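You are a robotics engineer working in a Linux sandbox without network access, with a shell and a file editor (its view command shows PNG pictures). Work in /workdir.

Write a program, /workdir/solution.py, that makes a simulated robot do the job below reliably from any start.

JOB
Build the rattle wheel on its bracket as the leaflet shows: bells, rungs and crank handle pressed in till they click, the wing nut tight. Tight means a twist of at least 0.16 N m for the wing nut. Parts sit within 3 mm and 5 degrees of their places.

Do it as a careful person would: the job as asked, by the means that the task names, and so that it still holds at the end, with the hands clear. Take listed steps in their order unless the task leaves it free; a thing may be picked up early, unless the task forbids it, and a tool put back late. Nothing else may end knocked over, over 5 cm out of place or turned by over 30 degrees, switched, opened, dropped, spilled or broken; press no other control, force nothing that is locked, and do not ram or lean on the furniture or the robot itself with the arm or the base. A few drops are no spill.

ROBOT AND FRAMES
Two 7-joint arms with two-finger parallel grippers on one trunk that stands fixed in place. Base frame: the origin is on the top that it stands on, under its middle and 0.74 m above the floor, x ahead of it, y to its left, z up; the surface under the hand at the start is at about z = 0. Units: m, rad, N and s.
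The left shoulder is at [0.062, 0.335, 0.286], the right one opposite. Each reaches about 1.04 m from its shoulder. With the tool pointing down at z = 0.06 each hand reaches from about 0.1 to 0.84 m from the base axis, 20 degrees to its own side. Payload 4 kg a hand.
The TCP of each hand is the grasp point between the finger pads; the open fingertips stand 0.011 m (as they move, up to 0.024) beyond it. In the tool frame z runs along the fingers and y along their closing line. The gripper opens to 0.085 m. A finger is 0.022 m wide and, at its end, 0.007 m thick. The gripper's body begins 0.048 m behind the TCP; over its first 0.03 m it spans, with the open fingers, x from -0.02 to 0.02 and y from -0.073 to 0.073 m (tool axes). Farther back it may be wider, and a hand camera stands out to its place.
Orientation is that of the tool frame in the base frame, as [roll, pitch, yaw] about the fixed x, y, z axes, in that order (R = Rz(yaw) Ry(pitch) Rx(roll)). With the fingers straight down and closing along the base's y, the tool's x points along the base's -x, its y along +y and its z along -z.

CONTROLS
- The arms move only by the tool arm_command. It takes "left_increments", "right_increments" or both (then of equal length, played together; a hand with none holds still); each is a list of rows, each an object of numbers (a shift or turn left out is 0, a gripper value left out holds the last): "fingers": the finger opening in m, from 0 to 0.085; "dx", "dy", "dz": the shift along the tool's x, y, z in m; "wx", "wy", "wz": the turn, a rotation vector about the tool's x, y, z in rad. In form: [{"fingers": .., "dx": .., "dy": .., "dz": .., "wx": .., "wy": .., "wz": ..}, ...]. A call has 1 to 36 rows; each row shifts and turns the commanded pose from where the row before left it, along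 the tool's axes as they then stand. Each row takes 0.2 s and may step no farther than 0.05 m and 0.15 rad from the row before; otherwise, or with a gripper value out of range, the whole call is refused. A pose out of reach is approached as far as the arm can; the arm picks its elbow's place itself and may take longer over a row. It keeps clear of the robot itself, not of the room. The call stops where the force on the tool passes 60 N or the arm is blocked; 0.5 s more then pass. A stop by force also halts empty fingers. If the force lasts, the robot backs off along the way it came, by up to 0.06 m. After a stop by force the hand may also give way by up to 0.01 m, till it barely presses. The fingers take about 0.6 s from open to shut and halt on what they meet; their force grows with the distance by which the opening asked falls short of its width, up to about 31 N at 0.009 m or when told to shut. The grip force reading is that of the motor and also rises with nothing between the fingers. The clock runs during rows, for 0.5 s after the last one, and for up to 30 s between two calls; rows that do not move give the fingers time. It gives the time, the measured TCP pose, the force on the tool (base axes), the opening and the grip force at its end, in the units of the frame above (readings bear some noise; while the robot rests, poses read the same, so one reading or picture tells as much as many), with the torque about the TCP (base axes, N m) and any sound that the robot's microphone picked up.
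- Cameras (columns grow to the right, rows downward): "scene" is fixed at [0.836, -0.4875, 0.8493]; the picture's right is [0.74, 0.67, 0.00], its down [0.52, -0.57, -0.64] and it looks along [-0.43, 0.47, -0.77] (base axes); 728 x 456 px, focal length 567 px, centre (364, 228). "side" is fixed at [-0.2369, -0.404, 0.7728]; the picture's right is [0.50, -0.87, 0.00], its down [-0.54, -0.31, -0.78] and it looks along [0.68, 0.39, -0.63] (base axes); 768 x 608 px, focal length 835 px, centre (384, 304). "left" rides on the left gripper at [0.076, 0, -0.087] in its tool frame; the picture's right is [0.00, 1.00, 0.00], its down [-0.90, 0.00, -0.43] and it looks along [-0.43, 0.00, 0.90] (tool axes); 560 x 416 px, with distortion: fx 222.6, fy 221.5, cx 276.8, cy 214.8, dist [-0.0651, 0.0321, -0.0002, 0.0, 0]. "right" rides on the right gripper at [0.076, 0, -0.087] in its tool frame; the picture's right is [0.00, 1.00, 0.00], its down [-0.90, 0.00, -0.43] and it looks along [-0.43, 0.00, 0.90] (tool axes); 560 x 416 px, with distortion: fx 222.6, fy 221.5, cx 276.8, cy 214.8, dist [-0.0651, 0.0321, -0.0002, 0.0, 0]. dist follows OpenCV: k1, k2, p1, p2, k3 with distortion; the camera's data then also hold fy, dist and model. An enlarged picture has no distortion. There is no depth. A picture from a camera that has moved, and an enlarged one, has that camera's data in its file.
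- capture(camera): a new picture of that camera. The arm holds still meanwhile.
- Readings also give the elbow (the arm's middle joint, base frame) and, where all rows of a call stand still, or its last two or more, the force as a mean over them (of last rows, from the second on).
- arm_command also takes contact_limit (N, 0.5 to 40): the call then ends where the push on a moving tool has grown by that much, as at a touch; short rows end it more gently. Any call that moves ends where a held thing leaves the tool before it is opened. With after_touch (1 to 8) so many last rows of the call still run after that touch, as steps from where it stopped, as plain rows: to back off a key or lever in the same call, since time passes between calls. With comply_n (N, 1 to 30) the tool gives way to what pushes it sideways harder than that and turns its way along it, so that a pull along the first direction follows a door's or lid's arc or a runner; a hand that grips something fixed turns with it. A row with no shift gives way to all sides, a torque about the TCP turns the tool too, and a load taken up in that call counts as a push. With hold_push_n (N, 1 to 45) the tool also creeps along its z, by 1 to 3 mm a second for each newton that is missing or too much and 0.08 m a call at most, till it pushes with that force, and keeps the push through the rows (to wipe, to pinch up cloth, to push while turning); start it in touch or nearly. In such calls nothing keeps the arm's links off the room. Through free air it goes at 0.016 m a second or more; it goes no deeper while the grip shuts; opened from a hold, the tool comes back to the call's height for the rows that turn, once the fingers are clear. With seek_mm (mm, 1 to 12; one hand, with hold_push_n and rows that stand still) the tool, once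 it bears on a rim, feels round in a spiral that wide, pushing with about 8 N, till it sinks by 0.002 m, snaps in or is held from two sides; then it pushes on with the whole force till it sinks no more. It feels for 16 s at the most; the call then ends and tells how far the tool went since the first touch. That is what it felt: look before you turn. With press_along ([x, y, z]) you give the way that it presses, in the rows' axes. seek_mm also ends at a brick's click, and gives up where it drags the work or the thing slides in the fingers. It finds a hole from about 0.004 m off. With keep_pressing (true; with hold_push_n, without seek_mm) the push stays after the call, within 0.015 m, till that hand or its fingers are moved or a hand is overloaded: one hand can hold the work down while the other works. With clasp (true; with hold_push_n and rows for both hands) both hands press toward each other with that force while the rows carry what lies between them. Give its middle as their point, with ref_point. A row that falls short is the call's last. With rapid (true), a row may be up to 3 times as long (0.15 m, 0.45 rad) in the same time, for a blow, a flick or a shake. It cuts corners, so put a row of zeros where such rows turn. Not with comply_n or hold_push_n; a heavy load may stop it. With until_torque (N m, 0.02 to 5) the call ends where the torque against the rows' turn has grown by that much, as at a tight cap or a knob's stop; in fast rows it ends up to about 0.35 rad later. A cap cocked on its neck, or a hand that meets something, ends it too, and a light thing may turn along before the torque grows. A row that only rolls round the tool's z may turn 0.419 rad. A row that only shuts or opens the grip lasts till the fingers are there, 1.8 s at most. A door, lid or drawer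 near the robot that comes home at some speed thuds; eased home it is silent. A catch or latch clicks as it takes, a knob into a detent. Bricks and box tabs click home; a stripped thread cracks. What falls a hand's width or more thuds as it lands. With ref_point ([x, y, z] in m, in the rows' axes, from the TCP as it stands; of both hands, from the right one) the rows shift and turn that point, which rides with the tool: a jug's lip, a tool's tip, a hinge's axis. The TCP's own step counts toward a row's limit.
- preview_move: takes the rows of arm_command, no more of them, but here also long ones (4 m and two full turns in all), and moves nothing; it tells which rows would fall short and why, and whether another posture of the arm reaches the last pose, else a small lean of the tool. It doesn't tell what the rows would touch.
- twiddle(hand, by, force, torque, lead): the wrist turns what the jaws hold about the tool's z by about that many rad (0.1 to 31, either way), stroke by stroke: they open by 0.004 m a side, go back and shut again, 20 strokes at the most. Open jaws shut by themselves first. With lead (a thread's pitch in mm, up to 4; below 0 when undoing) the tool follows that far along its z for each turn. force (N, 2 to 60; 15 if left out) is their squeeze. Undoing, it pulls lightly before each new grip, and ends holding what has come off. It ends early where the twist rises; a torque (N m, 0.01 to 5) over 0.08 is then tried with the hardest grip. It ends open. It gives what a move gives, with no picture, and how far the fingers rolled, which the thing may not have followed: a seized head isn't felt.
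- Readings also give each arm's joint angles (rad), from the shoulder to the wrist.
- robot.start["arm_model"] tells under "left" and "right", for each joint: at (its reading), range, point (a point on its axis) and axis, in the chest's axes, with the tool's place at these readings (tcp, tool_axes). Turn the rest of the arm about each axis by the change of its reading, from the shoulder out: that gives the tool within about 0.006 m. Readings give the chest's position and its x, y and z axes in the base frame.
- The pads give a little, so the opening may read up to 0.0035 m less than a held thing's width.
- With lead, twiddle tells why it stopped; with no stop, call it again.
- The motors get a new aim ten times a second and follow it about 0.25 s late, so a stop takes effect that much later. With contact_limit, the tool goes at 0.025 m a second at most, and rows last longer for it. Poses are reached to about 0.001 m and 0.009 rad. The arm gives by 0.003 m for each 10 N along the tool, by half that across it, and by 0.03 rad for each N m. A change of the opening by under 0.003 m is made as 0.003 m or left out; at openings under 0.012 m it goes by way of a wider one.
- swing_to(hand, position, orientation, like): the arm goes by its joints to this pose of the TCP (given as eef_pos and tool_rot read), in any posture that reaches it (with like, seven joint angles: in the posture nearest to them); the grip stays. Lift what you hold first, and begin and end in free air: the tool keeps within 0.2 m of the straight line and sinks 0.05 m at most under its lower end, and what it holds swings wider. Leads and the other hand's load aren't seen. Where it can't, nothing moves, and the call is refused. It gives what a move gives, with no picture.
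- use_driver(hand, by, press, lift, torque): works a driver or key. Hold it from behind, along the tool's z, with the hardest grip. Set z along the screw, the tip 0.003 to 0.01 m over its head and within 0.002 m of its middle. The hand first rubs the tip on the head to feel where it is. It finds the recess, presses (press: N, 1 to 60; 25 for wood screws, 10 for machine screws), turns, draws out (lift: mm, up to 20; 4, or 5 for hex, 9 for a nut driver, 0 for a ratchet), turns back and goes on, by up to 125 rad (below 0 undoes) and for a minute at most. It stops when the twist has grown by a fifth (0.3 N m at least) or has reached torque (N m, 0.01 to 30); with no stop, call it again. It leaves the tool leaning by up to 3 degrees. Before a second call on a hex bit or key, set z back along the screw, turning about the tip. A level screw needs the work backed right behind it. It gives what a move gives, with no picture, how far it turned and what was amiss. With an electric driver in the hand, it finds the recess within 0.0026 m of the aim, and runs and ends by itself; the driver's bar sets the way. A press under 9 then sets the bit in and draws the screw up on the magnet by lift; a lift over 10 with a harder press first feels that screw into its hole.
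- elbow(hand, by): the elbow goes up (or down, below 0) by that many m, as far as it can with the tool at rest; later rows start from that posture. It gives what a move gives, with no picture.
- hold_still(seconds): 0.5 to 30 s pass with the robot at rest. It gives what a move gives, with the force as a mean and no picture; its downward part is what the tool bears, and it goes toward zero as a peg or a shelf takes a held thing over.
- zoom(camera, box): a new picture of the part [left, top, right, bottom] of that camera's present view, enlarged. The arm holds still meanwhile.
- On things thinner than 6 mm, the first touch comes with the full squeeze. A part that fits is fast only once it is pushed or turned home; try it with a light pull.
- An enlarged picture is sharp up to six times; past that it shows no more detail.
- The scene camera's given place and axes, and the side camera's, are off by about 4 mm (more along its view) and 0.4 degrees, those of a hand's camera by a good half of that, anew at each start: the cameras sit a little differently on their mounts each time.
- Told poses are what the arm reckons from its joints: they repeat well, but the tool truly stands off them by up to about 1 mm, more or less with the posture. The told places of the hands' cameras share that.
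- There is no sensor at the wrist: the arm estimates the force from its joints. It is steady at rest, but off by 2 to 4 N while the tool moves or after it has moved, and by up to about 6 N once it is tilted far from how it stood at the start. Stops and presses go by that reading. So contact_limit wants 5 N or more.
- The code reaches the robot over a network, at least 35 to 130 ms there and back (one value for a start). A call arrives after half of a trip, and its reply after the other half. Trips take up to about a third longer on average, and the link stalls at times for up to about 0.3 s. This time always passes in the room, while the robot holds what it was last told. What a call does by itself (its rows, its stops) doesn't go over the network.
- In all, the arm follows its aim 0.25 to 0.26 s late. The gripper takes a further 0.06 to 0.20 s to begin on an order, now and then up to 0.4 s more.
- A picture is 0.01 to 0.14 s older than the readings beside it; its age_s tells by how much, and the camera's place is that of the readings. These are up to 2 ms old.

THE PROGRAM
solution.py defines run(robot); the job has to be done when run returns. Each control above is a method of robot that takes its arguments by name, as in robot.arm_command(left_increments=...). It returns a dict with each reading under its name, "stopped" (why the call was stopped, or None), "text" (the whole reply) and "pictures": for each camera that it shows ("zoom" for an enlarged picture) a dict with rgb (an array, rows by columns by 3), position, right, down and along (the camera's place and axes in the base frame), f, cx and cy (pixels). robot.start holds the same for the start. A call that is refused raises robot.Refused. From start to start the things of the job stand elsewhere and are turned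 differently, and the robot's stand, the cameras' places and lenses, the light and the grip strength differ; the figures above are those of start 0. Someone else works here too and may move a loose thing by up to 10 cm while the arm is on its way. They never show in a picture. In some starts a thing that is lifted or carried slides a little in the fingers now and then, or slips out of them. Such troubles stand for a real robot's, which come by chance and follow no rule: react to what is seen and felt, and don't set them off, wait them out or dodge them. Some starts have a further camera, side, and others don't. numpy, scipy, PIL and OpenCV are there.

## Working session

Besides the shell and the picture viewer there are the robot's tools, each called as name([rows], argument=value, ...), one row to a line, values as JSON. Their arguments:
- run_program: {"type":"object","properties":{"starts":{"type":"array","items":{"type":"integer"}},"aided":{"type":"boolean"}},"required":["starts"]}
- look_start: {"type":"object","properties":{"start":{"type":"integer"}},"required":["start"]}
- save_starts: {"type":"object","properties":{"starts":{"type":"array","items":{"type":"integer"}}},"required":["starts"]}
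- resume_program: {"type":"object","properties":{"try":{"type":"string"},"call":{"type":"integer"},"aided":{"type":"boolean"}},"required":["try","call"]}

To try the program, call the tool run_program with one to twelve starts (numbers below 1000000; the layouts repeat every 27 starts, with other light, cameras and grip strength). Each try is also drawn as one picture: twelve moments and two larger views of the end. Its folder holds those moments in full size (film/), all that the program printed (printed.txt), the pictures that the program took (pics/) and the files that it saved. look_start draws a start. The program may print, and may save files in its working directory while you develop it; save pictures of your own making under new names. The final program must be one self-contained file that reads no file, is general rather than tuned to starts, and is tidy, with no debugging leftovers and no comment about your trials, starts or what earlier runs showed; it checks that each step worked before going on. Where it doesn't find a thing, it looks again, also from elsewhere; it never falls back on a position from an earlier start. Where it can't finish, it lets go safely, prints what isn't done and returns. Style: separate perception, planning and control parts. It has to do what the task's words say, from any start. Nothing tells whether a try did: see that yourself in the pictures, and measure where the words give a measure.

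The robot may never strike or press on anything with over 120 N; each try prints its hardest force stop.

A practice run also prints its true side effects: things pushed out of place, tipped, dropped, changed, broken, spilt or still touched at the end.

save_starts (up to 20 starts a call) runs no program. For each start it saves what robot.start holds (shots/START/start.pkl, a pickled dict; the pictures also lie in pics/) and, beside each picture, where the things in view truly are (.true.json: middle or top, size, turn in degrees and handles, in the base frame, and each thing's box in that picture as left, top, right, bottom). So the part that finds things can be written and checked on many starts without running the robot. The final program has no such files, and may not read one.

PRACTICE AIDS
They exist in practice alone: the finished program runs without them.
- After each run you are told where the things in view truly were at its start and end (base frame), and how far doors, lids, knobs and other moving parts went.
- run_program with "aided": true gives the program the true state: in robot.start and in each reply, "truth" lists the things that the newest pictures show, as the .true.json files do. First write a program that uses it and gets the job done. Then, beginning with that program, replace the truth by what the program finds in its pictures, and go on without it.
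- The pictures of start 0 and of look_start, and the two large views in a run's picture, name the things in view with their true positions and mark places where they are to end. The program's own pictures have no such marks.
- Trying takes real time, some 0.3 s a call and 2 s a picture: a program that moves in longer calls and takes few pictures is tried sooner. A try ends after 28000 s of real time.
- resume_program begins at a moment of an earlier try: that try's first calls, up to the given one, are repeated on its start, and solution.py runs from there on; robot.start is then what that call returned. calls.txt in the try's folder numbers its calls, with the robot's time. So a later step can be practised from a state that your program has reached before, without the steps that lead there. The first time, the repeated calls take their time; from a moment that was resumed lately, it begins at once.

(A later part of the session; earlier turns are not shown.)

```bash
cd /workdir; cat src/50_planning.py
```

```text
# ======================================================================================
# Planning: how to hold each part, and the ways between
# ======================================================================================

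Grip = namedtuple('Grip', 'width floor')  # floor: how far over the part's underside the fingers end
GRIPS = {SPACER: Grip(20, 4), HUB: Grip(26, 36), BELL: Grip(20, 11), RUNG: Grip(12, 44),
         COVER: Grip(28, 12.5), WASHER: Grip(24, 1.3), NUT: Grip(17.6, 2.5), CRANK: Grip(19, 14)}
ROOM_TO_CLOSE = 12  # the jaws come open by this much more than the part's width
LOOK_BACK = 45  # a part is looked at from this far before its grasp
LONGEST_REACH, SHORTEST_REACH = 722, 262
WIDEST_ROLL = 150 * DEG
FIRST_TURN = -60 * DEG  # starts the wing nut on its thread
FORK_GAP, FORK_OPEN, FORK_PLAY = 21, 48, 30 * DEG  # the fingers as a fork that drives the nut by its wings
FORK_SWING = 105 * DEG  # a stroke runs from this roll to its opposite
HEADINGS = np.arange(0, 360, 15) * DEG
TILTS = np.array([0, 10, -10, 20, 30, 40, 50, 60]) * DEG
FIXTURES = (Solids.box((-300, 1500), (-1300, 1300), (-50, 0)) + stack((60, 0, 130), (35, 130, 900))
            + stack((50, 0, 350)).moved(shift(62, 335)) + stack((50, 0, 350)).moved(shift(62, -335)))

Transfer = namedtuple('Transfer', 'cost arm grasp goal')  # grasp: the tool's pose in the part's frame


def pointing(heading, tilt=0.0):
    """The tool turned fingers down, its camera toward the heading, its fingers swung that way by the tilt."""
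    return about('z', heading) @ about('y', -tilt) @ about('x', np.pi)


def heading_of(tool):
    return bearing(tool[:2, 1]) + np.pi / 2


def grasp_on(grip, heading, tilt):
    """The tool's pose in a part's frame. A tilted hand takes the part near the low corner of its pads."""
    aside = np.clip(tilt / (15 * DEG), -1, 1) * 5
    rise = (11 - abs(aside)) * abs(np.sin(tilt))
    return shift(z=grip.floor + rise) @ pointing(heading, tilt) @ shift(aside, 0, -fingertip(grip.width))


def wrist_of(tool):
    return apply(tool, (0, 0, -WRIST_BEHIND_TCP))


def roll_of(arm, tool):
    """About how far the last joint stands from its middle, where the camera faces away from the shoulder."""
    return wrap(heading_of(tool) - bearing(wrist_of(tool) - arm.shoulder))


def elbow_of(arm, wrist):
    """Where the elbow is if it stands straight over the line from the shoulder to the wrist."""
    ahead = unit(wrist - arm.shoulder)
    length = np.clip(np.linalg.norm(wrist - arm.shoulder), 110, UPPER_ARM + FOREARM)
    along = (length ** 2 + UPPER_ARM ** 2 - FOREARM ** 2) / (2 * length)
    up = unit((0, 0, 1) - ahead * ahead[2])
    return arm.shoulder + along * ahead + np.sqrt(max(UPPER_ARM ** 2 - along ** 2, 0)) * up


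def posture(arm, tool):
    """The joint angles for a tool pose, with the elbow up."""
    wrist = wrist_of(tool)
    elbow, azimuth = elbow_of(arm, wrist), bearing(wrist - arm.shoulder)
    upper, fore = (np.arctan2(link[0], link[2])
                   for link in apply(about('z', -azimuth), [elbow - arm.shoulder, wrist - elbow]))
    hand = about('y', -fore) @ about('z', -azimuth) @ tool
    return np.array([azimuth, upper, 0.0, wrap(fore - upper), -bearing(hand[:2, 2]), lean_of(hand),
                     np.arctan2(hand[2, 1], hand[2, 0])])


def forearm_cloud(arm, tool):
    """Points under and beside the forearm."""
    wrist = wrist_of(tool)
    side = unit(np.cross((0, 0, 1), wrist - arm.shoulder))
    line = np.linspace(wrist, elbow_of(arm, wrist), 12)
    return np.vstack([line - (0, 0, 50), line + 42 * side - (0, 0, 30), line - 42 * side - (0, 0, 30)])


def strain(arm, tool):
    """The cost of a pose to the arm; infinite out of reach."""
    reach = np.linalg.norm(wrist_of(tool) - arm.shoulder)
    if not SHORTEST_REACH < reach < LONGEST_REACH:
        return np.inf
    swivel, bend, roll = np.abs(posture(arm, tool)[4:])
    roll = max(roll, abs(roll_of(arm, tool)))
    if roll > WIDEST_ROLL or swivel > 1.7 or not 0.35 < bend < 2.0:
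        return np.inf
    return (max(0, reach - 685) / 30) ** 2 + max(0, 310 - reach) / 30 + 0.5 * (roll / WIDEST_ROLL) ** 4


def crowding(arm, tool, gap, obstacles):
    """The cost of the hand's nearness to things; infinite where it would touch."""
    cloud = np.vstack([apply(tool, hand_cloud(round(gap))), forearm_cloud(arm, tool)])
    distances = (obstacles + FIXTURES).distances(cloud)
    return np.inf if distances.min() < 0.8 else float((2 * np.maximum(0, 1 - distances / 12) ** 3
                                                       + 0.1 * (1 - distances / 30)).sum())


def pose_cost(arm, tools, gap, obstacles, passed=()):
    """The cost of standing at each of the tool poses, and of reaching the passed ones."""
    cost = max(strain(arm, tool) for tool in list(tools) + list(passed))
    if np.isfinite(cost):
        cost += max(crowding(arm, tool, gap, obstacles) for tool in tools)
    return cost


def tilt_cost(tilt):
    return abs(tilt) / (14 * DEG) + 0.2 * (tilt < 0)


def plan_transfer(world, arms, part, goals, free_yaw, entry):
    """The cheapest way to take a part to one of the goal poses, coming down on it from the height `entry`.

    The first arm is preferred. With free_yaw the part may end turned any way about the vertical.
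    The wing nut is taken with its wings between the fingers, and so that it can be given its first turn.
    """
    grip, obstacles = GRIPS[part.shape], world.obstacles(part)
    gap = grip.width + ROOM_TO_CLOSE
    headings = np.array([0, np.pi]) if part.shape is NUT else HEADINGS
    lift = shift(z=70 if part.shape.radius < 30 else 30)
    best = None
    for arm_index, arm in enumerate(arms):
        for tilt in TILTS:
            base = tilt_cost(tilt) + 6 * arm_index
            if best and base > best.cost:
                continue

            @functools.lru_cache(maxsize=None)
            def place_cost(goal_index, heading):
                goal = goals[goal_index]
                tool = goal @ grasp_on(grip, heading * DEG, tilt)
                passed = [shift(z=entry - goal[2, 3]) @ tool]
                if part.shape is NUT:
                    passed.append(goal @ grasp_on(grip, heading * DEG + FIRST_TURN, tilt))
                return pose_cost(arm, [tool], gap, obstacles, passed)

            for heading in headings:
                grasp = grasp_on(grip, heading, tilt)
                tool = part.pose @ grasp
                cost = base + pose_cost(arm, [tool, tool @ shift(z=-LOOK_BACK / 2), tool @ shift(z=-LOOK_BACK)],
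                                        gap, obstacles, [lift @ tool])
                if not np.isfinite(cost) or best and cost > best.cost:
                    continue
                for index in range(len(goals)):
                    for spin in HEADINGS if free_yaw else (0.0,):
                        goal = goals[index] @ about('z', spin)
                        rolls = [roll_of(arm, pose) for pose in (arm.pose, tool, goal @ grasp)]
                        total = (cost + place_cost(index, round((heading + spin) / DEG) % 360)
                                 + 0.08 * np.abs(np.diff(rolls)).sum())
                        if np.isfinite(total) and (best is None or total < best.cost):
                            best = Transfer(total, arm, grasp, goal)
    return best


def plan_stance(world, arm, pose, grip, gap, subject=None, back=0.0, rolls=None):
    """The cheapest tool pose for a grip on something upright at a pose, drawn back along the tool."""
    obstacles, outward = world.obstacles(subject), bearing(pose[:3, 3] - arm.shoulder)
    best, best_cost = None, np.inf
    for tilt in TILTS:
        if tilt_cost(tilt) > best_cost:
            continue
        for heading in outward + (HEADINGS if rolls is None else np.array(rolls)):
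            tool = shift(*pose[:3, 3]) @ grasp_on(grip, heading, tilt) @ shift(z=-back)
            cost = tilt_cost(tilt) + pose_cost(arm, [tool], gap, obstacles, [shift(z=25) @ tool])
            cost += 0.15 * abs(roll_of(arm, tool) - roll_of(arm, arm.pose))
            if cost < best_cost:
                best, best_cost = tool, cost
    return best


def plan_stroke(world, arm, disc_thing, grip, angle):
    """A grasp on the boss of a disc on the axle, and how much of the angle the hand can turn it by."""
    centre, wheel = shift(*disc_thing.pose[:3, 3]), world.one(HUB)
    gap, step = grip.width + ROOM_TO_CLOSE, np.sign(angle) * HEADINGS[1]
    riders = sum((thing.shape.hull.moved(thing.pose) for thing in world.things
                  if thing.rides_on(wheel) and thing is not disc_thing), Solids())
    fixed = world.obstacles(wheel)
    best = (np.inf, None, 0.0)
    for tilt in TILTS[:5]:
        tools = [centre @ grasp_on(grip, heading, tilt) for heading in np.arange(len(HEADINGS)) * step]
        costs = [pose_cost(arm, [tool], gap, fixed, [shift(z=30) @ tool]) for tool in tools]
        for start, tool in enumerate(tools):
            count = 0
            while count * abs(step) < abs(angle) and np.isfinite(costs[(start + count + 1) % len(tools)]):
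                count += 1
            if not count or not np.isfinite(costs[start]):
                continue
            turned = min(count * abs(step), abs(angle))
            cost = (tilt_cost(tilt) + max(costs[(start + k) % len(tools)] for k in range(count + 1))
                    + crowding(arm, tool, gap, riders) + 3 * (np.ceil(abs(angle) / turned - 1e-6) - 1))
            if cost < best[0]:
                best = cost, tool, np.sign(angle) * turned
    return best[1:]


def plan_fork(world, arm, nut_thing, seat):
    """The tool pose in the middle of a stroke that rolls the fingers around the wing nut."""
    outward, obstacles = bearing(seat[:3, 3] - arm.shoulder), world.obstacles(nut_thing)
    best, best_cost = None, np.inf
    for lean in np.array([0, 3, 5, 7, 10, 13, 16, 20]) * DEG:
        tool = shift(*seat[:3, 3] + (0, 0, 11)) @ pointing(outward, lean) @ shift(z=6 - fingertip(FORK_GAP))
        rolled = [tool @ about('z', roll) for roll in np.linspace(-FORK_SWING, FORK_SWING, 7)]
        cost = lean / (5 * DEG) + pose_cost(arm, rolled, FORK_OPEN, obstacles, [shift(z=20) @ tool])
        if cost < best_cost:
            best, best_cost = tool, cost
    return best


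def plan_overview(world, arm):
    """A tool pose from which the camera overlooks the holder, the axle and the way between them."""
    ends = np.array([world.one(shape).pose[:3, 3] for shape in (HOLDER, AXLE)])
    middle, across, obstacles = ends.mean(0), bearing(ends[1] - ends[0]) + np.pi / 2, world.obstacles()
    best, best_cost = None, np.inf
    for heading in across + np.array([0, 20, -20, 180, 160, 200]) * DEG:
        for tilt in np.array([12, 25, 0, 38, -12]) * DEG:
            for distance in (340, 300, 260):
                tool = shift(*middle) @ pointing(heading, tilt) @ shift(0, 0, 87 - 0.97 * distance)
                tool = tool @ shift(x=0.22 * distance - 76)
                cost = (abs(tilt - 12 * DEG) / (15 * DEG) + (340 - distance) / 50 + abs(np.sin(heading - across))
                        + 0.5 * abs(roll_of(arm, tool)) + strain(arm, tool))
                if cost < best_cost and crowding(arm, tool, 85, obstacles) < 0.5:
                    best, best_cost = tool, cost
    return best


class HeightMap:
    """How high things stand at and near each spot of the table."""
    CELL, CORNER, MARGIN = 3.0, np.array([-300.0, -1200.0]), 12.0

    def __init__(self, things):
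        self.heights = np.zeros((600, 800), np.float32)
        for thing in things:
            points = apply(thing.pose, thing.shape.cloud)
            np.maximum.at(self.heights, self.cells(points), points[:, 2])
        size = 2 * int(self.MARGIN / self.CELL) + 1
        self.heights = cv2.dilate(self.heights, cv2.getStructuringElement(cv2.MORPH_ELLIPSE, (size, size)))

    def cells(self, points):
        index = np.round((points[:, :2] - self.CORNER) / self.CELL).astype(int)
        return tuple(np.clip(index, 0, np.array(self.heights.shape) - 1).T)

    def lift_needed(self, points):
        return max(0.0, float((self.heights[self.cells(points)] + self.MARGIN - points[:, 2]).max()))


def between(start, goal, turn, share):
    """A pose part way from one to the other, the heading turning by the given angle in all."""
    lean = untwist(inverse(about('z', turn) @ start) @ goal)[3:]
    pose = about('z', turn * share) @ start @ twist(np.r_[0, 0, 0, lean * share])
    pose[:3, 3] = start[:3, 3] + (goal[:3, 3] - start[:3, 3]) * share
    return pose


def plan_way(world, arm, goal, gap, held):
    """Tool poses from where the arm is to over the goal, lifted just enough to pass over everything."""
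    start = arm.aim
    turn = roll_of(arm, goal) - roll_of(arm, start) + wrap(
        bearing(wrist_of(goal) - arm.shoulder) - bearing(wrist_of(start) - arm.shoulder))
    lean = np.linalg.norm(untwist(inverse(about('z', turn) @ start) @ goal)[3:])
    count = int(max(np.linalg.norm(goal[:3, 3] - start[:3, 3]) / 12, (abs(turn) + lean) / 0.07)) + 1
    shares = np.linspace(0, 1, count + 1)
    poses = [between(start, goal, turn, share) for share in shares]
    cloud = np.vstack([hand_cloud(round(gap)), hand_cloud(round(arm.gap))]
                      + ([apply(held.local, held.shape.cloud)] if held else []))
    heights = HeightMap(world.apart_from(held))
    lifts = np.array([heights.lift_needed(np.vstack([apply(pose, cloud), forearm_cloud(arm, pose)])) for pose in poses])
    taut = lifts.copy()
    for i in range(count):
        for j in range(i + 2, count + 1):
            taut[i:j + 1] = np.maximum(taut[i:j + 1], np.linspace(lifts[i], lifts[j], j - i + 1))
    return [shift(z=lift) @ pose for lift, pose in zip(taut, poses)]
```

```bash
cd /workdir; cat src/60_control.py
```

```text
# ======================================================================================
# Control: one arm with its gripper and camera
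# ======================================================================================

CLICKS = ('snap', 'click')


class Setback(Exception):
    """A step did not work; it can be tried again."""


class Slipped(Setback):
    """The held part left the fingers."""


class Impasse(Exception):
    """The job cannot go on."""


def zoom_box(pixel, half_height, size):
    """A box of the picture's own proportions about a pixel, moved to lie inside it."""
    size = np.array(size, float)
    half = np.clip(half_height / size[1], 1 / 12, 1 / 2) * size
    middle = np.clip(pixel, half, size - half)
    return [int(round(value)) for value in np.r_[middle - half, middle + half]]


class Arm:
    """Moves one arm by poses. `aim` follows the pose that the arm was last told; `pose` is the measured one."""

    def __init__(self, robot, side):
        self.robot, self.side = robot, side
        start = robot.start
        model = start['arm_model'][side]
        self.shoulder = (np.array(start['chest position']) + model['point'][1] @ np.array(start['chest axes'])) * 1000
        self.lens = {key: start['pictures'][side][key] for key in ('f', 'cx', 'cy')}
        self.picture_size = start['pictures'][side]['rgb'].shape[1::-1]
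        self.mount, self.calibrated, self.overview = CAMERA_MOUNT, False, None
        self.sounds, self.held, self.aim_is_sure = [], None, True
        self.read(start)
        self.aim = self.pose

    def read(self, reply):
        self.pose = shift(*np.array(reply[self.side + '_eef_pos']) * 1000)
        self.pose[:3, :3] = Rotation.from_euler('xyz', reply[self.side + '_tool_rot']).as_matrix()
        self.gap = reply[self.side + '_finger_gap'] * 1000
        self.force = np.array(reply[self.side + '_ft_force'], float)
        self.torque = np.array(reply[self.side + '_torque'], float)
        self.joints = np.array(reply[self.side + '_joint angles'], float)
        self.stopped = reply['stopped']
        self.sounds += [line for line in reply['text'].splitlines() if line.startswith('heard')]

    def heard(self, *words):
        return any(word in sound for sound in self.sounds for word in words)

    def run(self, poses, gap=None, **options):
        """Plays one row for each pose. Returns whether a touch or a twist ended it early."""
        poses = list(poses)
        while poses:
            batch, poses = poses[:36], poses[36:]
            rows = []
            for before, after in zip([self.aim] + batch, batch):
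                step = untwist(inverse(before) @ after) * [1e-3, 1e-3, 1e-3, 1, 1, 1]
                rows.append({key: float(value) for key, value in zip(('dx', 'dy', 'dz', 'wx', 'wy', 'wz'), step)
                             if abs(value) > 1e-7} or {'dz': 0.0})
            if gap is not None:
                rows[0]['fingers'] = min(gap, 85) / 1000
            self.read(self.robot.arm_command(**{self.side + '_increments': rows}, **options))
            self.aim = batch[-1]
            if self.stopped or 'hold_push_n' in options:
                self.aim, self.aim_is_sure = self.pose, False
            if self.held and gap is None and ('left the tool' in (self.stopped or '')
                                              or self.gap < GRIPS[self.held.shape].width / 3):
                raise Slipped(f'the {self.held.shape.name} slipped out of the fingers')
            if self.stopped:
                if options:
                    return True
                raise Setback(f'the {self.side} arm was stopped: {self.stopped}')
        return False

    def line(self, goal, step, start=None):
        """Poses on the straight way to a goal."""
        start = self.aim if start is None else start
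        turn = untwist(inverse(start) @ goal)[3:]
        count = int(max(np.linalg.norm(goal[:3, 3] - start[:3, 3]) / step, np.linalg.norm(turn) / 0.1)) + 1
        return [between(start, goal, 0.0, k / count) for k in range(1, count + 1)]

    def glide(self, poses, gap=None):
        """Runs through free air, and learns from where the arm comes to rest what it is truly told."""
        self.run(list(poses) + [poses[-1]], gap)
        miss = untwist(inverse(self.aim) @ self.pose)
        if np.linalg.norm(miss[:3]) > 12 or np.linalg.norm(miss[3:]) > 0.1:
            self.aim, self.aim_is_sure = self.pose, False
            raise Setback(f'the {self.side} arm did not get where it was sent')
        self.aim = self.aim @ twist(miss * (0.4 if self.aim_is_sure else 1.0))
        self.aim_is_sure = True

    @property
    def askew(self):
        """Whether the elbow has swung so far aside that reaching out would run the shoulder into its stop."""
        return abs(self.joints[2]) > (1.2 if self.joints[1] > 0.1 else 0.6)

    def swing(self, goal):
        """Goes by the joints to a pose in free air, and ends with the elbow up."""
        self.read(self.robot.swing_to(hand=self.side, position=(goal[:3, 3] / 1000).tolist(),
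                                      orientation=Rotation.from_matrix(goal[:3, :3]).as_euler('xyz').tolist(),
                                      like=posture(self, goal).tolist()))
        self.aim, self.aim_is_sure = self.pose, False

    def settle(self, goal):
        """Goes to a nearby pose, and corrects till it stands there."""
        for _ in range(2):
            self.glide(self.line(goal, 15))
            miss = untwist(inverse(goal) @ self.pose)
            if np.linalg.norm((miss[:3] + np.cross(miss[3:], (0, 0, 40)))[:2]) < 0.7:
                break

    def follow(self, way, goal, gap=None):
        """Rises to a way, follows it and comes down on the goal."""
        stride, poses = (30 if self.held else 42), []
        if way[0][2, 3] - self.aim[2, 3] > 1:
            first = shift(z=min(16, way[0][2, 3] - self.aim[2, 3])) @ self.aim
            poses += self.line(first, 8) + self.line(way[0], 22, first) + [way[0]]
        last = poses[-1] if poses else self.aim
        for pose, following in zip(way[1:], way[2:] + [None]):
            step = None if following is None else untwist(inverse(last) @ following)
            if step is None or np.linalg.norm(step[:3]) > stride or np.linalg.norm(step[3:]) > 0.148:
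                step = untwist(inverse(last) @ pose)
                fits = np.linalg.norm(step[:3]) <= stride and np.linalg.norm(step[3:]) <= 0.148
                poses += [pose] if fits else self.line(pose, stride, last)
                last = pose
        if way[-1][2, 3] - goal[2, 3] > 1:
            poses += [way[-1]] + self.line(goal, 20, way[-1])
        self.glide(poses, gap)

    def nudge(self, *offsets, step=8, **options):
        """Shifts the tool by one offset after the other, along the base's axes."""
        poses = [self.aim]
        for offset in offsets:
            poses += self.line(shift(*offset) @ poses[-1], step, poses[-1])
        return self.run(poses[1:], **options)

    def roll(self, angle, step, **options):
        """Turns the tool about its own z."""
        count = int(abs(angle) / step) + 1
        return self.run([self.aim @ about('z', angle * k / count) for k in range(1, count + 1)], **options)

    def swivel(self, point, angle):
        """Turns the tool about the vertical through a point; returns that turn as a pose."""
        turns = [shift(*point) @ about('z', each) @ shift(*-point)
                 for each in np.linspace(0, angle, int(abs(angle) / 0.12) + 2)[1:]]
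        self.run([turn @ self.aim for turn in turns + turns[-1:]])
        return turns[-1]

    def press(self, force, travel):
        """Pushes down till it clicks, the force is reached or the tool has sunk by `travel`, and eases off.

        Under load the arm creeps outward, so it goes in steps and steers back to keep the push straight.
        """
        start, before, unloaded = self.pose[:3, 3], self.aim, self.force
        inward, level = unit((self.shoulder - start) * (1, 1, 0)), np.array([1.0, 1.0, 0.0])
        for _ in range(20):
            if self.heard(*CLICKS) or self.force[2] > force - 1 or start[2] - self.pose[2, 3] > travel:
                break
            drift = (self.pose[:3, 3] - start - 0.1 * (self.force - unloaded)) * level
            step = np.clip((force - self.force[2]) / 2.5, 1.5, 4.0)
            self.nudge(step * (0.16 * inward - (0, 0, 1)) - 0.8 * drift, (0, 0, 0))
        self.run(self.line(shift(z=self.pose[2, 3] - start[2]) @ before, 6))

    def set_gap(self, gap):
        self.run([self.aim], gap)

    def look(self, point, size):
        """A picture of about `size` mm around a point."""
        camera = self.pose @ self.mount
        local = apply(inverse(camera), point)
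        ray = local[:2] / max(local[2], 1.0)
        pixel = ray * (1 - 0.05 * min(ray @ ray, 1.0)) * self.lens['f'] + (self.lens['cx'], self.lens['cy'])
        box = zoom_box(pixel, self.lens['f'] * size / 2 / max(local[2], 1.0), self.picture_size)
        picture = self.robot.zoom(camera=self.side, box=box)['pictures']['zoom']
        return View(picture, camera, fingers(self.gap).moved(self.pose))
```

```bash
cd /workdir; cat src/70_job.py
```

```text
# ======================================================================================
# The job
# ======================================================================================

SEATS = {SPACER: 16.0, HUB: 30.0, COVER: 88.0, WASHER: 114.0, NUT: 120.5}  # heights on the axle
SOCKETS = {BELL: (HUB, 12.0, 8.0), RUNG: (HUB, 4.0, 8.0), CRANK: (COVER, 10.0, 10.0)}  # disc, seat, depth
RUNG_TOP = 98.0
THREAD_START = 128.5  # the height at which the wing nut takes the thread
FREE_TURNS = 5 * TURN  # how far the nut can be run down briskly before its seat is near
SURE = 0.55  # the support from which a fix is believed
STANDING = (20, 20, 0.3, 0, 0, 0.3)
UNKNOWN_SPIN = np.arange(-30, 30, 3) * DEG


def hop_pattern(radius):
    """Offsets on two rings, opposite ones after each other."""
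    inner = [(radius, 60 * k) for k in (0, 3, 1, 4, 2, 5)]
    outer = [(1.8 * radius, 30 * k) for k in (1, 7, 3, 9, 5, 11, 0, 6, 2, 8, 4, 10)]
    return [on_circle(r, angle * DEG)[:3, 3] for r, angle in inner + outer]


class Job:
    def __init__(self, robot):
        self.robot, self.world = robot, World()
        self.arms = [Arm(robot, 'right'), Arm(robot, 'left')]
        self.cameras = [name for name in ('scene', 'side') if name in robot.start['pictures']]
        self.steps = ([('spacer on the axle', self.mount_spacer), ('hub disc on the axle', self.mount_hub)]
                      + [(f'bell {n} pressed in', self.mount_bell) for n in (1, 2)]
                      + [(f'rung {n} pressed in', self.mount_rung) for n in range(1, 7)]
                      + [('cover disc on the rungs', self.mount_cover), ('wheel set as in the leaflet', self.set_wheel),
                         ('washer on the axle', self.mount_washer),
                         ('wing nut on the thread', self.mount_nut), ('wing nut tight', self.tighten_nut),
                         ('crank handle pressed in', self.mount_crank)])

    @property
    def arm(self):
        return self.arms[0]

    @property
    def axle(self):
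        return self.world.one(AXLE).pose

    # ---- getting about

    def travel(self, goal, gap=None):
        arm = self.arm
        if arm.askew and not arm.held:
            self.straighten(arm)
        arm.follow(plan_way(self.world, arm, goal, arm.gap if gap is None else gap, arm.held), goal, gap)

    def straighten(self, arm):
        """Brings the elbow up, high over everything."""
        self.park(arm)
        arm.swing(shift(50) @ arm.aim)

    def park(self, arm):
        side = np.sign(arm.shoulder[1])
        goal = shift(*arm.shoulder[:2] + (270, side * 110), 430) @ pointing(side * -100 * DEG)
        arm.follow(plan_way(self.world, arm, goal, arm.gap, None), goal)

    def take_arm(self, arm):
        """Makes an arm the working one."""
        if arm is not self.arm:
            self.park(self.arm)
            self.arms.reverse()
        if not arm.calibrated:
            self.calibrate()

    def stand_off(self, pose, height, back, rolls=None):
        """Goes to where the camera has a good view of the spot at a height over a pose."""
        tool = plan_stance(self.world, self.arm, pose, Grip(self.arm.gap, height), self.arm.gap, None, back, rolls)
        if tool is None:
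            raise Setback('no place in reach to look from')
        self.travel(tool)

    # ---- finding things

    def fixed_views(self, pictures):
        return [View(pictures[name]) for name in ('scene', 'side') if name in pictures]

    def survey(self):
        """Finds the large things in the fixed cameras' pictures, and picks the arm that is nearer to them."""
        world, views = self.world, self.fixed_views(self.robot.start['pictures'])
        middle, reach = (520, 0), 850
        for shape in (FULL_HOLDER, BRACKET, HUB, COVER, LEAFLET):
            found = find_on_table(views, shape, middle, reach, world.screens())
            if not found:
                raise Impasse(f'the {shape.name} was not found')
            pose = found[0][1]
            if shape is FULL_HOLDER:
                holder_thing = world.add(HOLDER, pose)
                for part, seat in HOLDER_SEATS:
                    world.add(part, pose @ seat, holder_thing)
                middle, reach = pose[:2, 3], 330
            else:
                world.add(shape, pose)
            if shape is BRACKET:
                world.add(AXLE, pose)
                middle, reach = pose[:2, 3], 450
        self.arms.sort(key=self.awkwardness)
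        self.park(self.arms[1])
        self.calibrate()

    def awkwardness(self, arm):
        ranges = [np.linalg.norm(self.world.one(shape).pose[:2, 3] - arm.shoulder[:2])
                  for shape in (AXLE, AXLE, AXLE, HOLDER, HOLDER, HUB, COVER)]
        return sum(max(0, each - 560) + 3 * max(0, 300 - each) for each in ranges)

    def calibrate(self):
        """Learns how the camera sits on the hand from views of the holder, then measures the axle with it."""
        arm, world = self.arm, self.world
        holder_thing, sightings = world.one(HOLDER), []
        shape, obstacles = world.assembly(holder_thing), world.obstacles()
        sense = np.sign(roll_of(arm, arm.pose)) or 1
        for roll, tilt, back in ((130, 0, 130), (60, -18, 120), (0, 30, 120), (0, 0, 100), (-60, 22, 130),
                                 (-130, 0, 110)):
            middle = apply(holder_thing.pose, (0, 0, 30))
            inward = unit((arm.shoulder - middle) * (1, 1, 0))
            stance = pointing(bearing(-inward) + sense * roll * DEG, tilt * DEG) @ shift(-15, 0, -back)
            tools = [shift(*middle + inward * nearer) @ stance for nearer in (0, 30, 60, 90)]
            tool = next((tool for tool in tools if pose_cost(arm, [tool], 85, obstacles) < 1.5), None)
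            if tool is None:
                continue
            self.travel(tool, 85)
            view, screens = arm.look(middle, 260), world.screens(holder_thing)
            fix = locate(view, shape, holder_thing.pose, 25, np.arange(-3, 3.1, 1.5) * DEG, UPRIGHT, screens)
            if fix.support > SURE:
                holder_thing.put(upright(*fix.pose[:2, 3], 0, yaw_of(fix.pose)))
                sightings.append((arm.pose, view.camera, fit([view], shape, fix.pose, ANY_WAY, screens, widths=(5, 3))))
        if len(sightings) < 3:
            raise Impasse('the holder did not show well enough to calibrate the camera')
        arm.mount, pose, _ = calibrate_mount(sightings)
        arm.calibrated = True
        holder_thing.put(upright(*pose[:3, 3], yaw_of(pose)))
        self.measure_axle()

    def measure_axle(self):
        arm, world = self.arm, self.world
        bracket_thing, axle = world.one(BRACKET), world.one(AXLE)
        level = world.one(HOLDER).pose[2, 3]
        screens = sum((thing.shape.solids.moved(thing.pose) for thing in world.things
                       if thing not in (bracket_thing, axle)), Solids())
        self.stand_off(axle.pose, AXLE_TOP, 45)
        view = arm.look(apply(axle.pose, (0, 0, 50)), 250)
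        guesses = [upright(*axle.pose[:2, 3], level, yaw_of(bracket_thing.pose) + flip) for flip in (0, np.pi)]
        fix = max((locate(view, BRACKET, guess, 25, np.arange(-3, 3.1, 1.5) * DEG, STANDING, screens)
                   for guess in guesses), key=lambda each: each.support)
        if fix.support < SURE:
            raise Impasse('the bracket was not where it seemed to be')
        bracket_thing.put(fix.pose)
        axle.put(fix.pose)
        views = []
        side = np.sign(roll_of(arm, arm.pose)) or 1
        for rolls in (np.array([90, 75, 60, 45, 30]) * DEG * side, np.array([90, 75, 60, 45, 30]) * DEG * -side):
            self.stand_off(axle.pose, AXLE_TOP, 22, rolls)
            views.append(arm.look(apply(axle.pose, (0, 0, AXLE_TOP - 12)), 45))
        fix = fit(views, AXLE, axle.pose, (5, 5, 0.4, 0, 0, 0), screens, widths=(16, 9, 5, 3))
        if fix.support > CLUTTER:
            axle.put(fix.pose)

    def spot(self, part):
        """Looks at a loose part from where the hand is, and says whether it is about where it should be."""
        shape = part.shape
        if shape in PEGS:
            return self.spot_disc(part)
        view = self.arm.look(apply(part.pose, (0, 0, shape.height * 0.6)), 30 + 0.6 * shape.height)
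        yaws = np.arange(-20, 21, 5) * DEG if shape is NUT else (0.0,)
        fix = locate(view, shape, part.pose, 5, yaws, (20, 20, 0, 0, 0, 0.3 * (shape is NUT)), self.world.screens(part))
        if fix.support > CLUTTER:
            if part.carrier and apart(fix.pose, part.pose) < 1.5:
                fix.pose[:3, 3] = (fix.pose[:3, 3] + part.pose[:3, 3]) / 2
            part.put(fix.pose, part.carrier)
        return fix.support > CLUTTER

    def spot_disc(self, part):
        arm, shape, screens = self.arm, part.shape, self.world.screens(part)
        start = arm.aim
        for aside in (None, (-40, 0, -20), (0, 35, -25)):
            if aside:
                self.travel(start @ shift(*aside))
            view = arm.look(apply(part.pose, (0, 0, 15)), 175)
            fix = locate(view, shape, part.pose, 28, UNKNOWN_SPIN, UPRIGHT, screens)
            if fix.support < 0.7 or not colour_fits(view, shape, fix.pose):
                return False
            pose = turn_to_pegs(view, shape, fix.pose, screens)
            if pose is not None:
                part.put(pose)
                return True
        return False

    def overlook(self):
        """Views of the whole work place, with the hand always in the same pose."""
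        arm = self.arm
        if arm.overview is None:
            arm.overview = plan_overview(self.world, arm)
        self.travel(arm.overview, 85)
        views = [arm.look(apply(arm.pose @ arm.mount, (0, 0, 300)), 1000)]
        for camera in self.cameras:
            views += self.fixed_views(self.robot.capture(camera=camera)['pictures'])
        return views

    def search_disc(self, part):
        """Looks for a disc that is not where it was, from higher up and through the fixed cameras."""
        for back in (170, 240):
            self.stand_off(part.pose, 20, back)
            views = [self.arm.look(part.pose[:3, 3], 480)]
            views += self.fixed_views(self.robot.capture(camera='scene')['pictures'])
            found = find_on_table(views, part.shape, part.pose[:2, 3], back + 100, self.world.screens(part))
            if found and found[0][0] > 0.2:
                return part.put(found[0][1])
        raise Setback(f'the {part.shape.name} was not found')

    def watch_wheel(self, disc_thing):
        """Measures the wheel by one of its discs, from where the hand is."""
        world, hub = self.world, self.world.one(HUB)
        view = self.arm.look(apply(disc_thing.pose, (0, 0, 15)), 135)
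        shape, screens = world.assembly(disc_thing), world.screens(disc_thing)
        guess, fix = self.on_axle(SEATS[disc_thing.shape], yaw_of(disc_thing.pose)), NO_FIX
        for turn in sorted(np.arange(-30, 31, 5) * DEG, key=abs):
            if fix.support < 0.8:
                other = fit([view], shape, guess @ about('z', turn), (1, 1, 2, 0, 0, 0.3), screens)
                fix = other if other.support > fix.support + 0.02 else fix
        if fix.support < SURE:
            raise Setback(f'the {disc_thing.shape.name} does not show in its place')
        hub.put(fix.pose @ inverse(disc_thing.pose) @ hub.pose)

    def look_in_hand(self):
        """The held part's fix in the tool frame."""
        arm, part = self.arm, self.arm.held
        shape = part.shape
        view = arm.look(apply(part.pose, (0, 0, shape.height / 2)), 2.3 * shape.radius + 0.5 * shape.height + 6)
        turns = 0.2 * (shape in PEGS or shape is NUT)
        frame = part.pose[:3, :3] @ about('z', bearing(inverse(part.local)[:2, 1]) - np.pi / 2)[:3, :3]
        fix = fit([view], shape, part.pose, (3, 1, 3, 0, 0.08, turns), axes=frame, widths=(12, 7, 4, 3))
        return fix._replace(pose=inverse(arm.pose) @ fix.pose)

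    # ---- taking a part

    def loose(self, shape):
        return [thing for thing in self.world.all(shape) if not thing.mounted]

    def fetch(self, part, goals, free_yaw, entry):
        """Takes a part in the fingers and returns the goal that the grasp was planned for."""
        grip = GRIPS[part.shape]
        self.before = self.overlook()
        for _ in range(4):
            plan = plan_transfer(self.world, self.arms, part, goals, free_yaw, entry)
            if plan is None:
                raise Impasse(f'no way to reach the {part.shape.name} and its place')
            self.take_arm(plan.arm)
            before = part.pose
            self.travel(before @ plan.grasp @ shift(z=-LOOK_BACK), grip.width + ROOM_TO_CLOSE)
            if not self.spot(part):
                self.search_disc(part)
            elif apart(part.pose, before) < 4 and abs(wrap(yaw_of(part.pose) - yaw_of(before))) < 8 * DEG:
                break
        else:
            raise Setback(f'the {part.shape.name} does not keep still')
        arm, tool = self.arm, part.pose @ plan.grasp
        arm.glide(arm.line(tool @ shift(z=-26), 15))
        if arm.run(arm.line(tool, 5), contact_limit=8):
            raise Setback(f'the fingers met something on the way to the {part.shape.name}')
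        arm.set_gap(0)
        if abs(arm.gap - grip.width + 0.5) > 2.5:
            arm.set_gap(grip.width + ROOM_TO_CLOSE)
            raise Setback(f'the fingers did not close on the {part.shape.name}')
        local = inverse(arm.pose) @ part.pose
        local[1, 3] = 0
        part.put(arm.pose @ local, arm)
        arm.held = part
        self.first_sight = self.look_in_hand()
        return plan.goal

    def check_hold(self):
        """Finds out whether the part has slid in the fingers, and takes that into account."""
        self.look_in_hand()

    def carry(self, goal):
        """Takes the held part to a pose."""
        self.travel(goal @ inverse(self.arm.held.local))

    def align(self, goal):
        self.arm.settle(goal @ inverse(self.arm.held.local))

    def let_go(self, pose, carrier=None):
        arm, part = self.arm, self.arm.held
        arm.held = None
        arm.set_gap(GRIPS[part.shape].width + ROOM_TO_CLOSE)
        part.put(pose, carrier)
        return part

    # ---- putting parts on the axle

    def on_axle(self, height, yaw=0.0):
        return upright(*apply(self.axle, (0, 0, height)), yaw)

    def height_on_axle(self):
        return self.arm.held.pose[2, 3] - self.axle[2, 3]

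    def lower(self, height):
        """Lowers the held part to a height on the axle, and says whether it touched before."""
        return self.arm.nudge((0, 0, height - self.height_on_axle()), step=5, contact_limit=8)

    def hop(self, radius):
        """Taps the held part down around the spot where it bears, till it sinks; says whether it did."""
        arm, last = self.arm, np.zeros(3)
        level = arm.pose[2, 3]
        for offset in hop_pattern(radius):
            arm.nudge((0, 0, level + 2 - arm.aim[2, 3]), offset - last, (0, 0, 0), (0, 0, -6))
            last = offset
            if arm.pose[2, 3] < level - 2.2:
                return True
        arm.nudge((0, 0, 7), -last)
        return False

    def scrub(self, scale):
        """Rubs the held part to and fro over the rim that it bears on, till it sinks; says whether it did."""
        arm, last = self.arm, np.zeros(3)
        level = arm.pose[2, 3]
        arm.nudge((0, 0, -4.5))
        for index, aside in enumerate((0, 0, 0.5, -0.5, 0.5, -0.5, 1, -1, 1, -1, 0.25, -0.25)):
            ends = apply(about('z', (index // 2) * 67 * DEG + (index % 2) * 90 * DEG), [(-2, aside, 0), (2, aside, 0)])
            arm.nudge(scale * ends[0] - last, scale * (ends[1] - ends[0]), -scale * ends[1], step=1.3 * scale)
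            if arm.pose[2, 3] < level - 2.2:
                return True
        arm.nudge((0, 0, 7))
        return False

    def over_axle(self, goal):
        """Brings the held part's bore over the axle's tip."""
        above = self.on_axle(AXLE_TOP + 5, yaw_of(goal))
        self.carry(above)
        self.check_hold()
        self.align(above)

    def slide_down(self, height):
        """Lowers the held part along the axle to within 4 mm of a height, working it past what it catches on."""
        for _ in range(6):
            if not self.lower(height) or self.height_on_axle() < height + 4:
                return
            if not self.scrub(2.0 if self.height_on_axle() > AXLE_TOP - 3 else 0.75):
                break
        raise Setback(f'the {self.arm.held.shape.name} stuck on its way down the axle')

    def confirm_on_axle(self, part):
        """Checks in a picture that a ring lies at its height on the axle."""
        shape = part.shape
        self.stand_off(self.axle, AXLE_TOP, 15)
        view = self.arm.look(apply(part.pose, (0, 0, shape.height)), 50)
        screens = self.world.screens(part)
        fix = fit([view], shape, part.pose, (0.4, 0.4, 3, 0, 0, 0), screens, widths=(14, 8, 4, 3))
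        if fix.support < CLUTTER or abs(fix.pose[2, 3] - part.pose[2, 3]) > 2.5:
            raise Impasse(f'the {shape.name} does not lie in its place')
        part.mounted = True

    def mount_spacer(self):
        part, release = self.world.one(SPACER), 64
        goal = self.fetch(part, [self.on_axle(release)], True, AXLE_TOP + 12)
        self.over_axle(goal)
        self.slide_down(release)
        self.confirm_on_axle(self.let_go(self.on_axle(SEATS[SPACER])))

    def mount_washer(self):
        part = self.world.one(WASHER)
        goal = self.fetch(part, [self.on_axle(SEATS[WASHER])], True, AXLE_TOP + 12)
        self.over_axle(goal)
        self.slide_down(SEATS[WASHER] + 0.5)
        self.confirm_on_axle(self.let_go(self.on_axle(SEATS[WASHER])))

    def final_spin(self):
        return yaw_of(self.world.one(BRACKET).pose) + CRANK_FROM_EYE

    def mount_hub(self):
        part = self.world.one(HUB)
        goal = self.fetch(part, [self.on_axle(SEATS[HUB])], True, AXLE_TOP + 12)
        self.over_axle(goal)
        self.slide_down(SEATS[HUB] - 2)
        self.let_go(self.on_axle(SEATS[HUB], yaw_of(part.pose)))
        self.inspect(part)

    def inspect(self, disc_thing):
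        self.stand_off(self.axle, AXLE_TOP, 15)
        self.watch_wheel(disc_thing)
        if abs(disc_thing.pose[2, 3] - self.axle[2, 3] - SEATS[disc_thing.shape]) > 2.5:
            raise Impasse(f'the {disc_thing.shape.name} does not lie in its place')
        disc_thing.mounted = True

    def spin_wheel(self, disc_thing, yaw, period, tolerance):
        """Turns the wheel by the boss of a disc till that disc has the yaw."""
        grip = Grip(GRIPS[disc_thing.shape].width, disc_thing.shape.height - 13)
        arm, hub = self.arm, self.world.one(HUB)
        for _ in range(6):
            angle = wrap(yaw - yaw_of(disc_thing.pose), period)
            if abs(angle) < tolerance:
                return
            tool, angle = plan_stroke(self.world, arm, disc_thing, grip, angle)
            if tool is None:
                raise Impasse('no way to reach the wheel to turn it')
            self.travel(shift(z=15) @ tool, grip.width + ROOM_TO_CLOSE)
            arm.settle(tool)
            arm.set_gap(0)
            hub.put(arm.swivel(disc_thing.pose[:3, 3], angle) @ hub.pose)
            arm.set_gap(grip.width + ROOM_TO_CLOSE)
            arm.glide(arm.line(shift(z=25) @ arm.aim, 13))
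            self.watch_wheel(disc_thing)
        raise Setback('the wheel did not turn as it should')

    def mount_cover(self):
        part, hub = self.world.one(COVER), self.world.one(HUB)
        seat = shift(z=SEATS[COVER] - SEATS[HUB])

        def goals():
            return [hub.pose @ seat, hub.pose @ seat @ about('z', np.pi)]

        plan = plan_transfer(self.world, [self.arm], part, goals(), False, AXLE_TOP + 12)
        if plan is None or plan.cost > 3.2:
            freer = plan_transfer(self.world, [self.arm], part, goals()[:1], True, AXLE_TOP + 12)
            if freer and (plan is None or freer.cost + 1 < plan.cost):
                self.spin_wheel(hub, yaw_of(freer.goal), np.pi, 15 * DEG)
        self.inspect(hub)
        goal = self.fetch(part, goals(), False, AXLE_TOP + 12)
        self.over_axle(goal)
        self.slide_down(RUNG_TOP + 5)
        arm, fix = self.arm, self.look_in_hand()
        if fix.support > SURE:
            part.put(part.pose @ about('z', yaw_of(inverse(part.local) @ fix.pose)), arm)
        for offset in np.array([0, 2.5, -2.5, 5, -5, 7.5, -7.5]) * DEG:
            arm.swivel(self.axle[:3, 3], wrap(yaw_of(goal) + offset - yaw_of(part.pose)))
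            self.lower(SEATS[COVER] - 2)
            if self.height_on_axle() < RUNG_TOP - 3:
                break
            arm.nudge((0, 0, 3))
        else:
            raise Setback('the cover disc did not go over the rungs')
        if self.height_on_axle() > SEATS[COVER] + 1.5:
            arm.press(16, 10)
        self.let_go(goal, hub)
        self.inspect(part)

    def set_wheel(self):
        self.spin_wheel(self.world.one(COVER), self.final_spin(), TURN, 2 * DEG)

    # ---- pressing parts in

    def free_sockets(self, shape):
        """The places on a disc that still wait for a part of this shape, in the disc's frame."""
        disc_shape, seat, _ = SOCKETS[shape]
        places = [on_circle(RUNG_CIRCLE, angle) for angle in HOLE_ANGLES] if shape is RUNG else PEGS[disc_shape][1]
        taken = [thing.local for thing in self.world.all(shape) if thing.mounted]
        return [place @ shift(z=seat) for place in places if all(apart(place, other) > 5 for other in taken)]

    def present(self, disc_thing, part, sockets):
        """Turns a free socket toward the arm, if none is handy as the wheel stands."""
        hub = self.world.one(HUB)

        def cost_after(angle):
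            before = hub.pose
            hub.put(before @ about('z', angle))
            plan = plan_transfer(self.world, [self.arm], part, [disc_thing.pose @ each for each in sockets], True, 112)
            hub.put(before)
            return plan.cost if plan else np.inf

        as_it_stands = cost_after(0.0)
        if as_it_stands > 3.2:
            near = bearing(self.arm.shoulder - self.axle[:3, 3]) - yaw_of(disc_thing.pose)
            angle = min((wrap(near - bearing(each[:3, 3])) for each in sockets), key=abs)
            if cost_after(angle) + 1 < as_it_stands:
                self.spin_wheel(disc_thing, yaw_of(disc_thing.pose) + angle, TURN, 15 * DEG)

    def press_in(self, shape):
        world = self.world
        disc_thing, depth = world.one(SOCKETS[shape][0]), SOCKETS[shape][2]
        part = min(self.loose(shape), key=lambda thing: apart(thing.pose, self.axle))
        sockets = self.free_sockets(shape)
        if disc_thing.shape is HUB:
            self.present(disc_thing, part, sockets)
        goal = self.fetch(part, [disc_thing.pose @ socket for socket in sockets], True, 112)
        socket = min(sockets, key=lambda each: apart(disc_thing.pose @ each, goal))
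        arm = self.arm

        def over_socket(height):
            place = disc_thing.pose @ socket
            return shift(*place[:3, 3] + (0, 0, height)) @ about('z', yaw_of(goal))

        self.carry(over_socket(depth + 8))
        self.watch_wheel(disc_thing)
        self.check_hold()
        self.align(over_socket(depth + 3))
        arm.sounds.clear()
        for _ in range(2):
            arm.nudge((0, 0, over_socket(-2)[2, 3] - part.pose[2, 3]), step=4, contact_limit=8)
            if arm.heard(*CLICKS) or part.pose[2, 3] < over_socket(depth - 3)[2, 3]:
                break
            if not self.hop(2.0):
                raise Setback(f'the {shape.name} missed its place')
        arm.press(16, 3)
        self.let_go(disc_thing.pose @ socket, disc_thing)
        if not arm.heard(*CLICKS):
            self.thumb_press(part)
        part.mounted = True

    def thumb_press(self, part):
        """Presses on a part's top with the shut fingers till it clicks."""
        arm = self.arm
        tool = plan_stance(self.world, arm, part.pose, Grip(0, part.shape.height), 0, part)
        if tool is None:
            raise Impasse(f'no way to reach the top of the {part.shape.name}')
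        arm.glide(arm.line(shift(z=part.shape.height - GRIPS[part.shape].floor + 8) @ arm.aim, 10))
        self.travel(shift(z=6) @ tool, 0)
        arm.nudge((0, 0, -10), step=4, contact_limit=8)
        arm.press(52, 6)
        arm.glide(arm.line(shift(z=8) @ arm.aim, 8))
        if not arm.heard(*CLICKS):
            raise Impasse(f'the {part.shape.name} did not click')

    def mount_bell(self):
        self.press_in(BELL)

    def mount_rung(self):
        self.press_in(RUNG)

    def mount_crank(self):
        self.press_in(CRANK)

    # ---- the wing nut

    def mount_nut(self):
        """Sets the nut on the axle's tip and turns it, till a light pull shows that it has taken the thread."""
        part = self.world.one(NUT)
        goal = self.fetch(part, [self.on_axle(THREAD_START)], True, AXLE_TOP + 12)
        self.over_axle(goal)
        arm, above = self.arm, self.on_axle(AXLE_TOP + 4, yaw_of(goal))
        for offset in [np.zeros(3)] + hop_pattern(1.0)[:6]:
            if offset.any():
                self.align(shift(*offset) @ above)
            self.lower(THREAD_START - 4)
            arm.nudge((0, 0, -2.5), (0, 0, 0))
            arm.swivel(self.axle[:3, 3], FIRST_TURN)
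            level = arm.pose[2, 3]
            arm.nudge((0, 0, 9), (0, 0, 0), step=3)
            if arm.pose[2, 3] < level + 2.5:
                arm.nudge((0, 0, -6), step=3)
                arm.held, part.mounted, self.run_down = None, True, 0.0
                part.put(self.on_axle(THREAD_START, yaw_of(part.pose)))
                return arm.set_gap(FORK_OPEN)
        raise Setback('the wing nut did not take the thread')

    def watch_nut(self):
        """Measures the nut's height and the way its wings point."""
        part, screens = self.world.one(NUT), self.world.screens(self.world.one(NUT))
        view = self.arm.look(apply(part.pose, (0, 0, 10)), 60)
        fixes = [fit([view], NUT, self.on_axle(height, yaw), (0.4, 0.4, 3, 0, 0, 0.3), screens, widths=(12, 7, 4, 3))
                 for height in (SEATS[NUT], (SEATS[NUT] + THREAD_START) / 2, THREAD_START)
                 for yaw in np.arange(0, 180, 15) * DEG]
        fix = max(fixes, key=lambda each: each.support)
        print('      nut fit', fix.support, fix.pose[2, 3] - self.axle[2, 3], yaw_of(fix.pose) / DEG)
        if fix.support < CLUTTER:
            raise Setback('the wing nut does not show on the axle')
        part.put(fix.pose)

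    def tighten_nut(self):
        """Runs the nut down by half turns, with the fingers as a fork on its wings, till the twist rises."""
        arm, part = self.arm, self.world.one(NUT)
        middle = plan_fork(self.world, arm, part, self.on_axle(SEATS[NUT]))
        if middle is None:
            raise Impasse('no way to reach the wing nut to turn it')
        self.travel(shift(z=20) @ middle, FORK_OPEN)
        self.watch_nut()
        arm.settle(middle)
        wings = heading_of(middle) - yaw_of(part.pose)
        for _ in range(20):
            wings = wrap(wings + 35 * DEG, np.pi) - 35 * DEG
            arm.run(arm.line(middle @ about('z', self.rolled(middle)), 5), FORK_OPEN)
            arm.roll(wings - self.rolled(middle), 0.4)
            arm.set_gap(FORK_GAP)
            if self.run_down < FREE_TURNS:
                halted = arm.roll(FORK_SWING - wings, 0.3, until_torque=1.0)
            else:
                halted = arm.roll(FORK_SWING - wings, 0.07, until_torque=0.35)
            tight = halted and self.nip_up()
            self.run_down += max(0.0, self.rolled(middle) - FORK_PLAY - wings)
            wings = max(wings, self.rolled(middle) - FORK_PLAY)
            if tight:
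                break
        arm.roll(-10 * DEG, 0.1, until_torque=1.0)
        arm.set_gap(FORK_OPEN)
        arm.glide(arm.line(shift(z=20) @ arm.aim, 10))
        self.watch_nut()
        if not tight or part.pose[2, 3] - self.axle[2, 3] > SEATS[NUT] + 2:
            raise Setback('the wing nut is not tight on its seat')

    def rolled(self, middle):
        return yaw_of(inverse(middle) @ self.arm.aim)

    def nip_up(self):
        """Turns on in small steps till the twist, read at rest, shows that the nut is tight."""
        arm = self.arm
        for _ in range(8):
            arm.run([arm.aim] * 2)
            if arm.torque[2] > 0.5 or arm.gap > FORK_GAP + 2.5:
                return True
            arm.roll(4 * DEG, 0.1, until_torque=1.0)
        return False

    def work(self):
        while self.steps:
            self.steps[0][1]()
            self.steps.pop(0)


def run(robot):
    job = Job(robot)
    job.survey()
    job.work()
```

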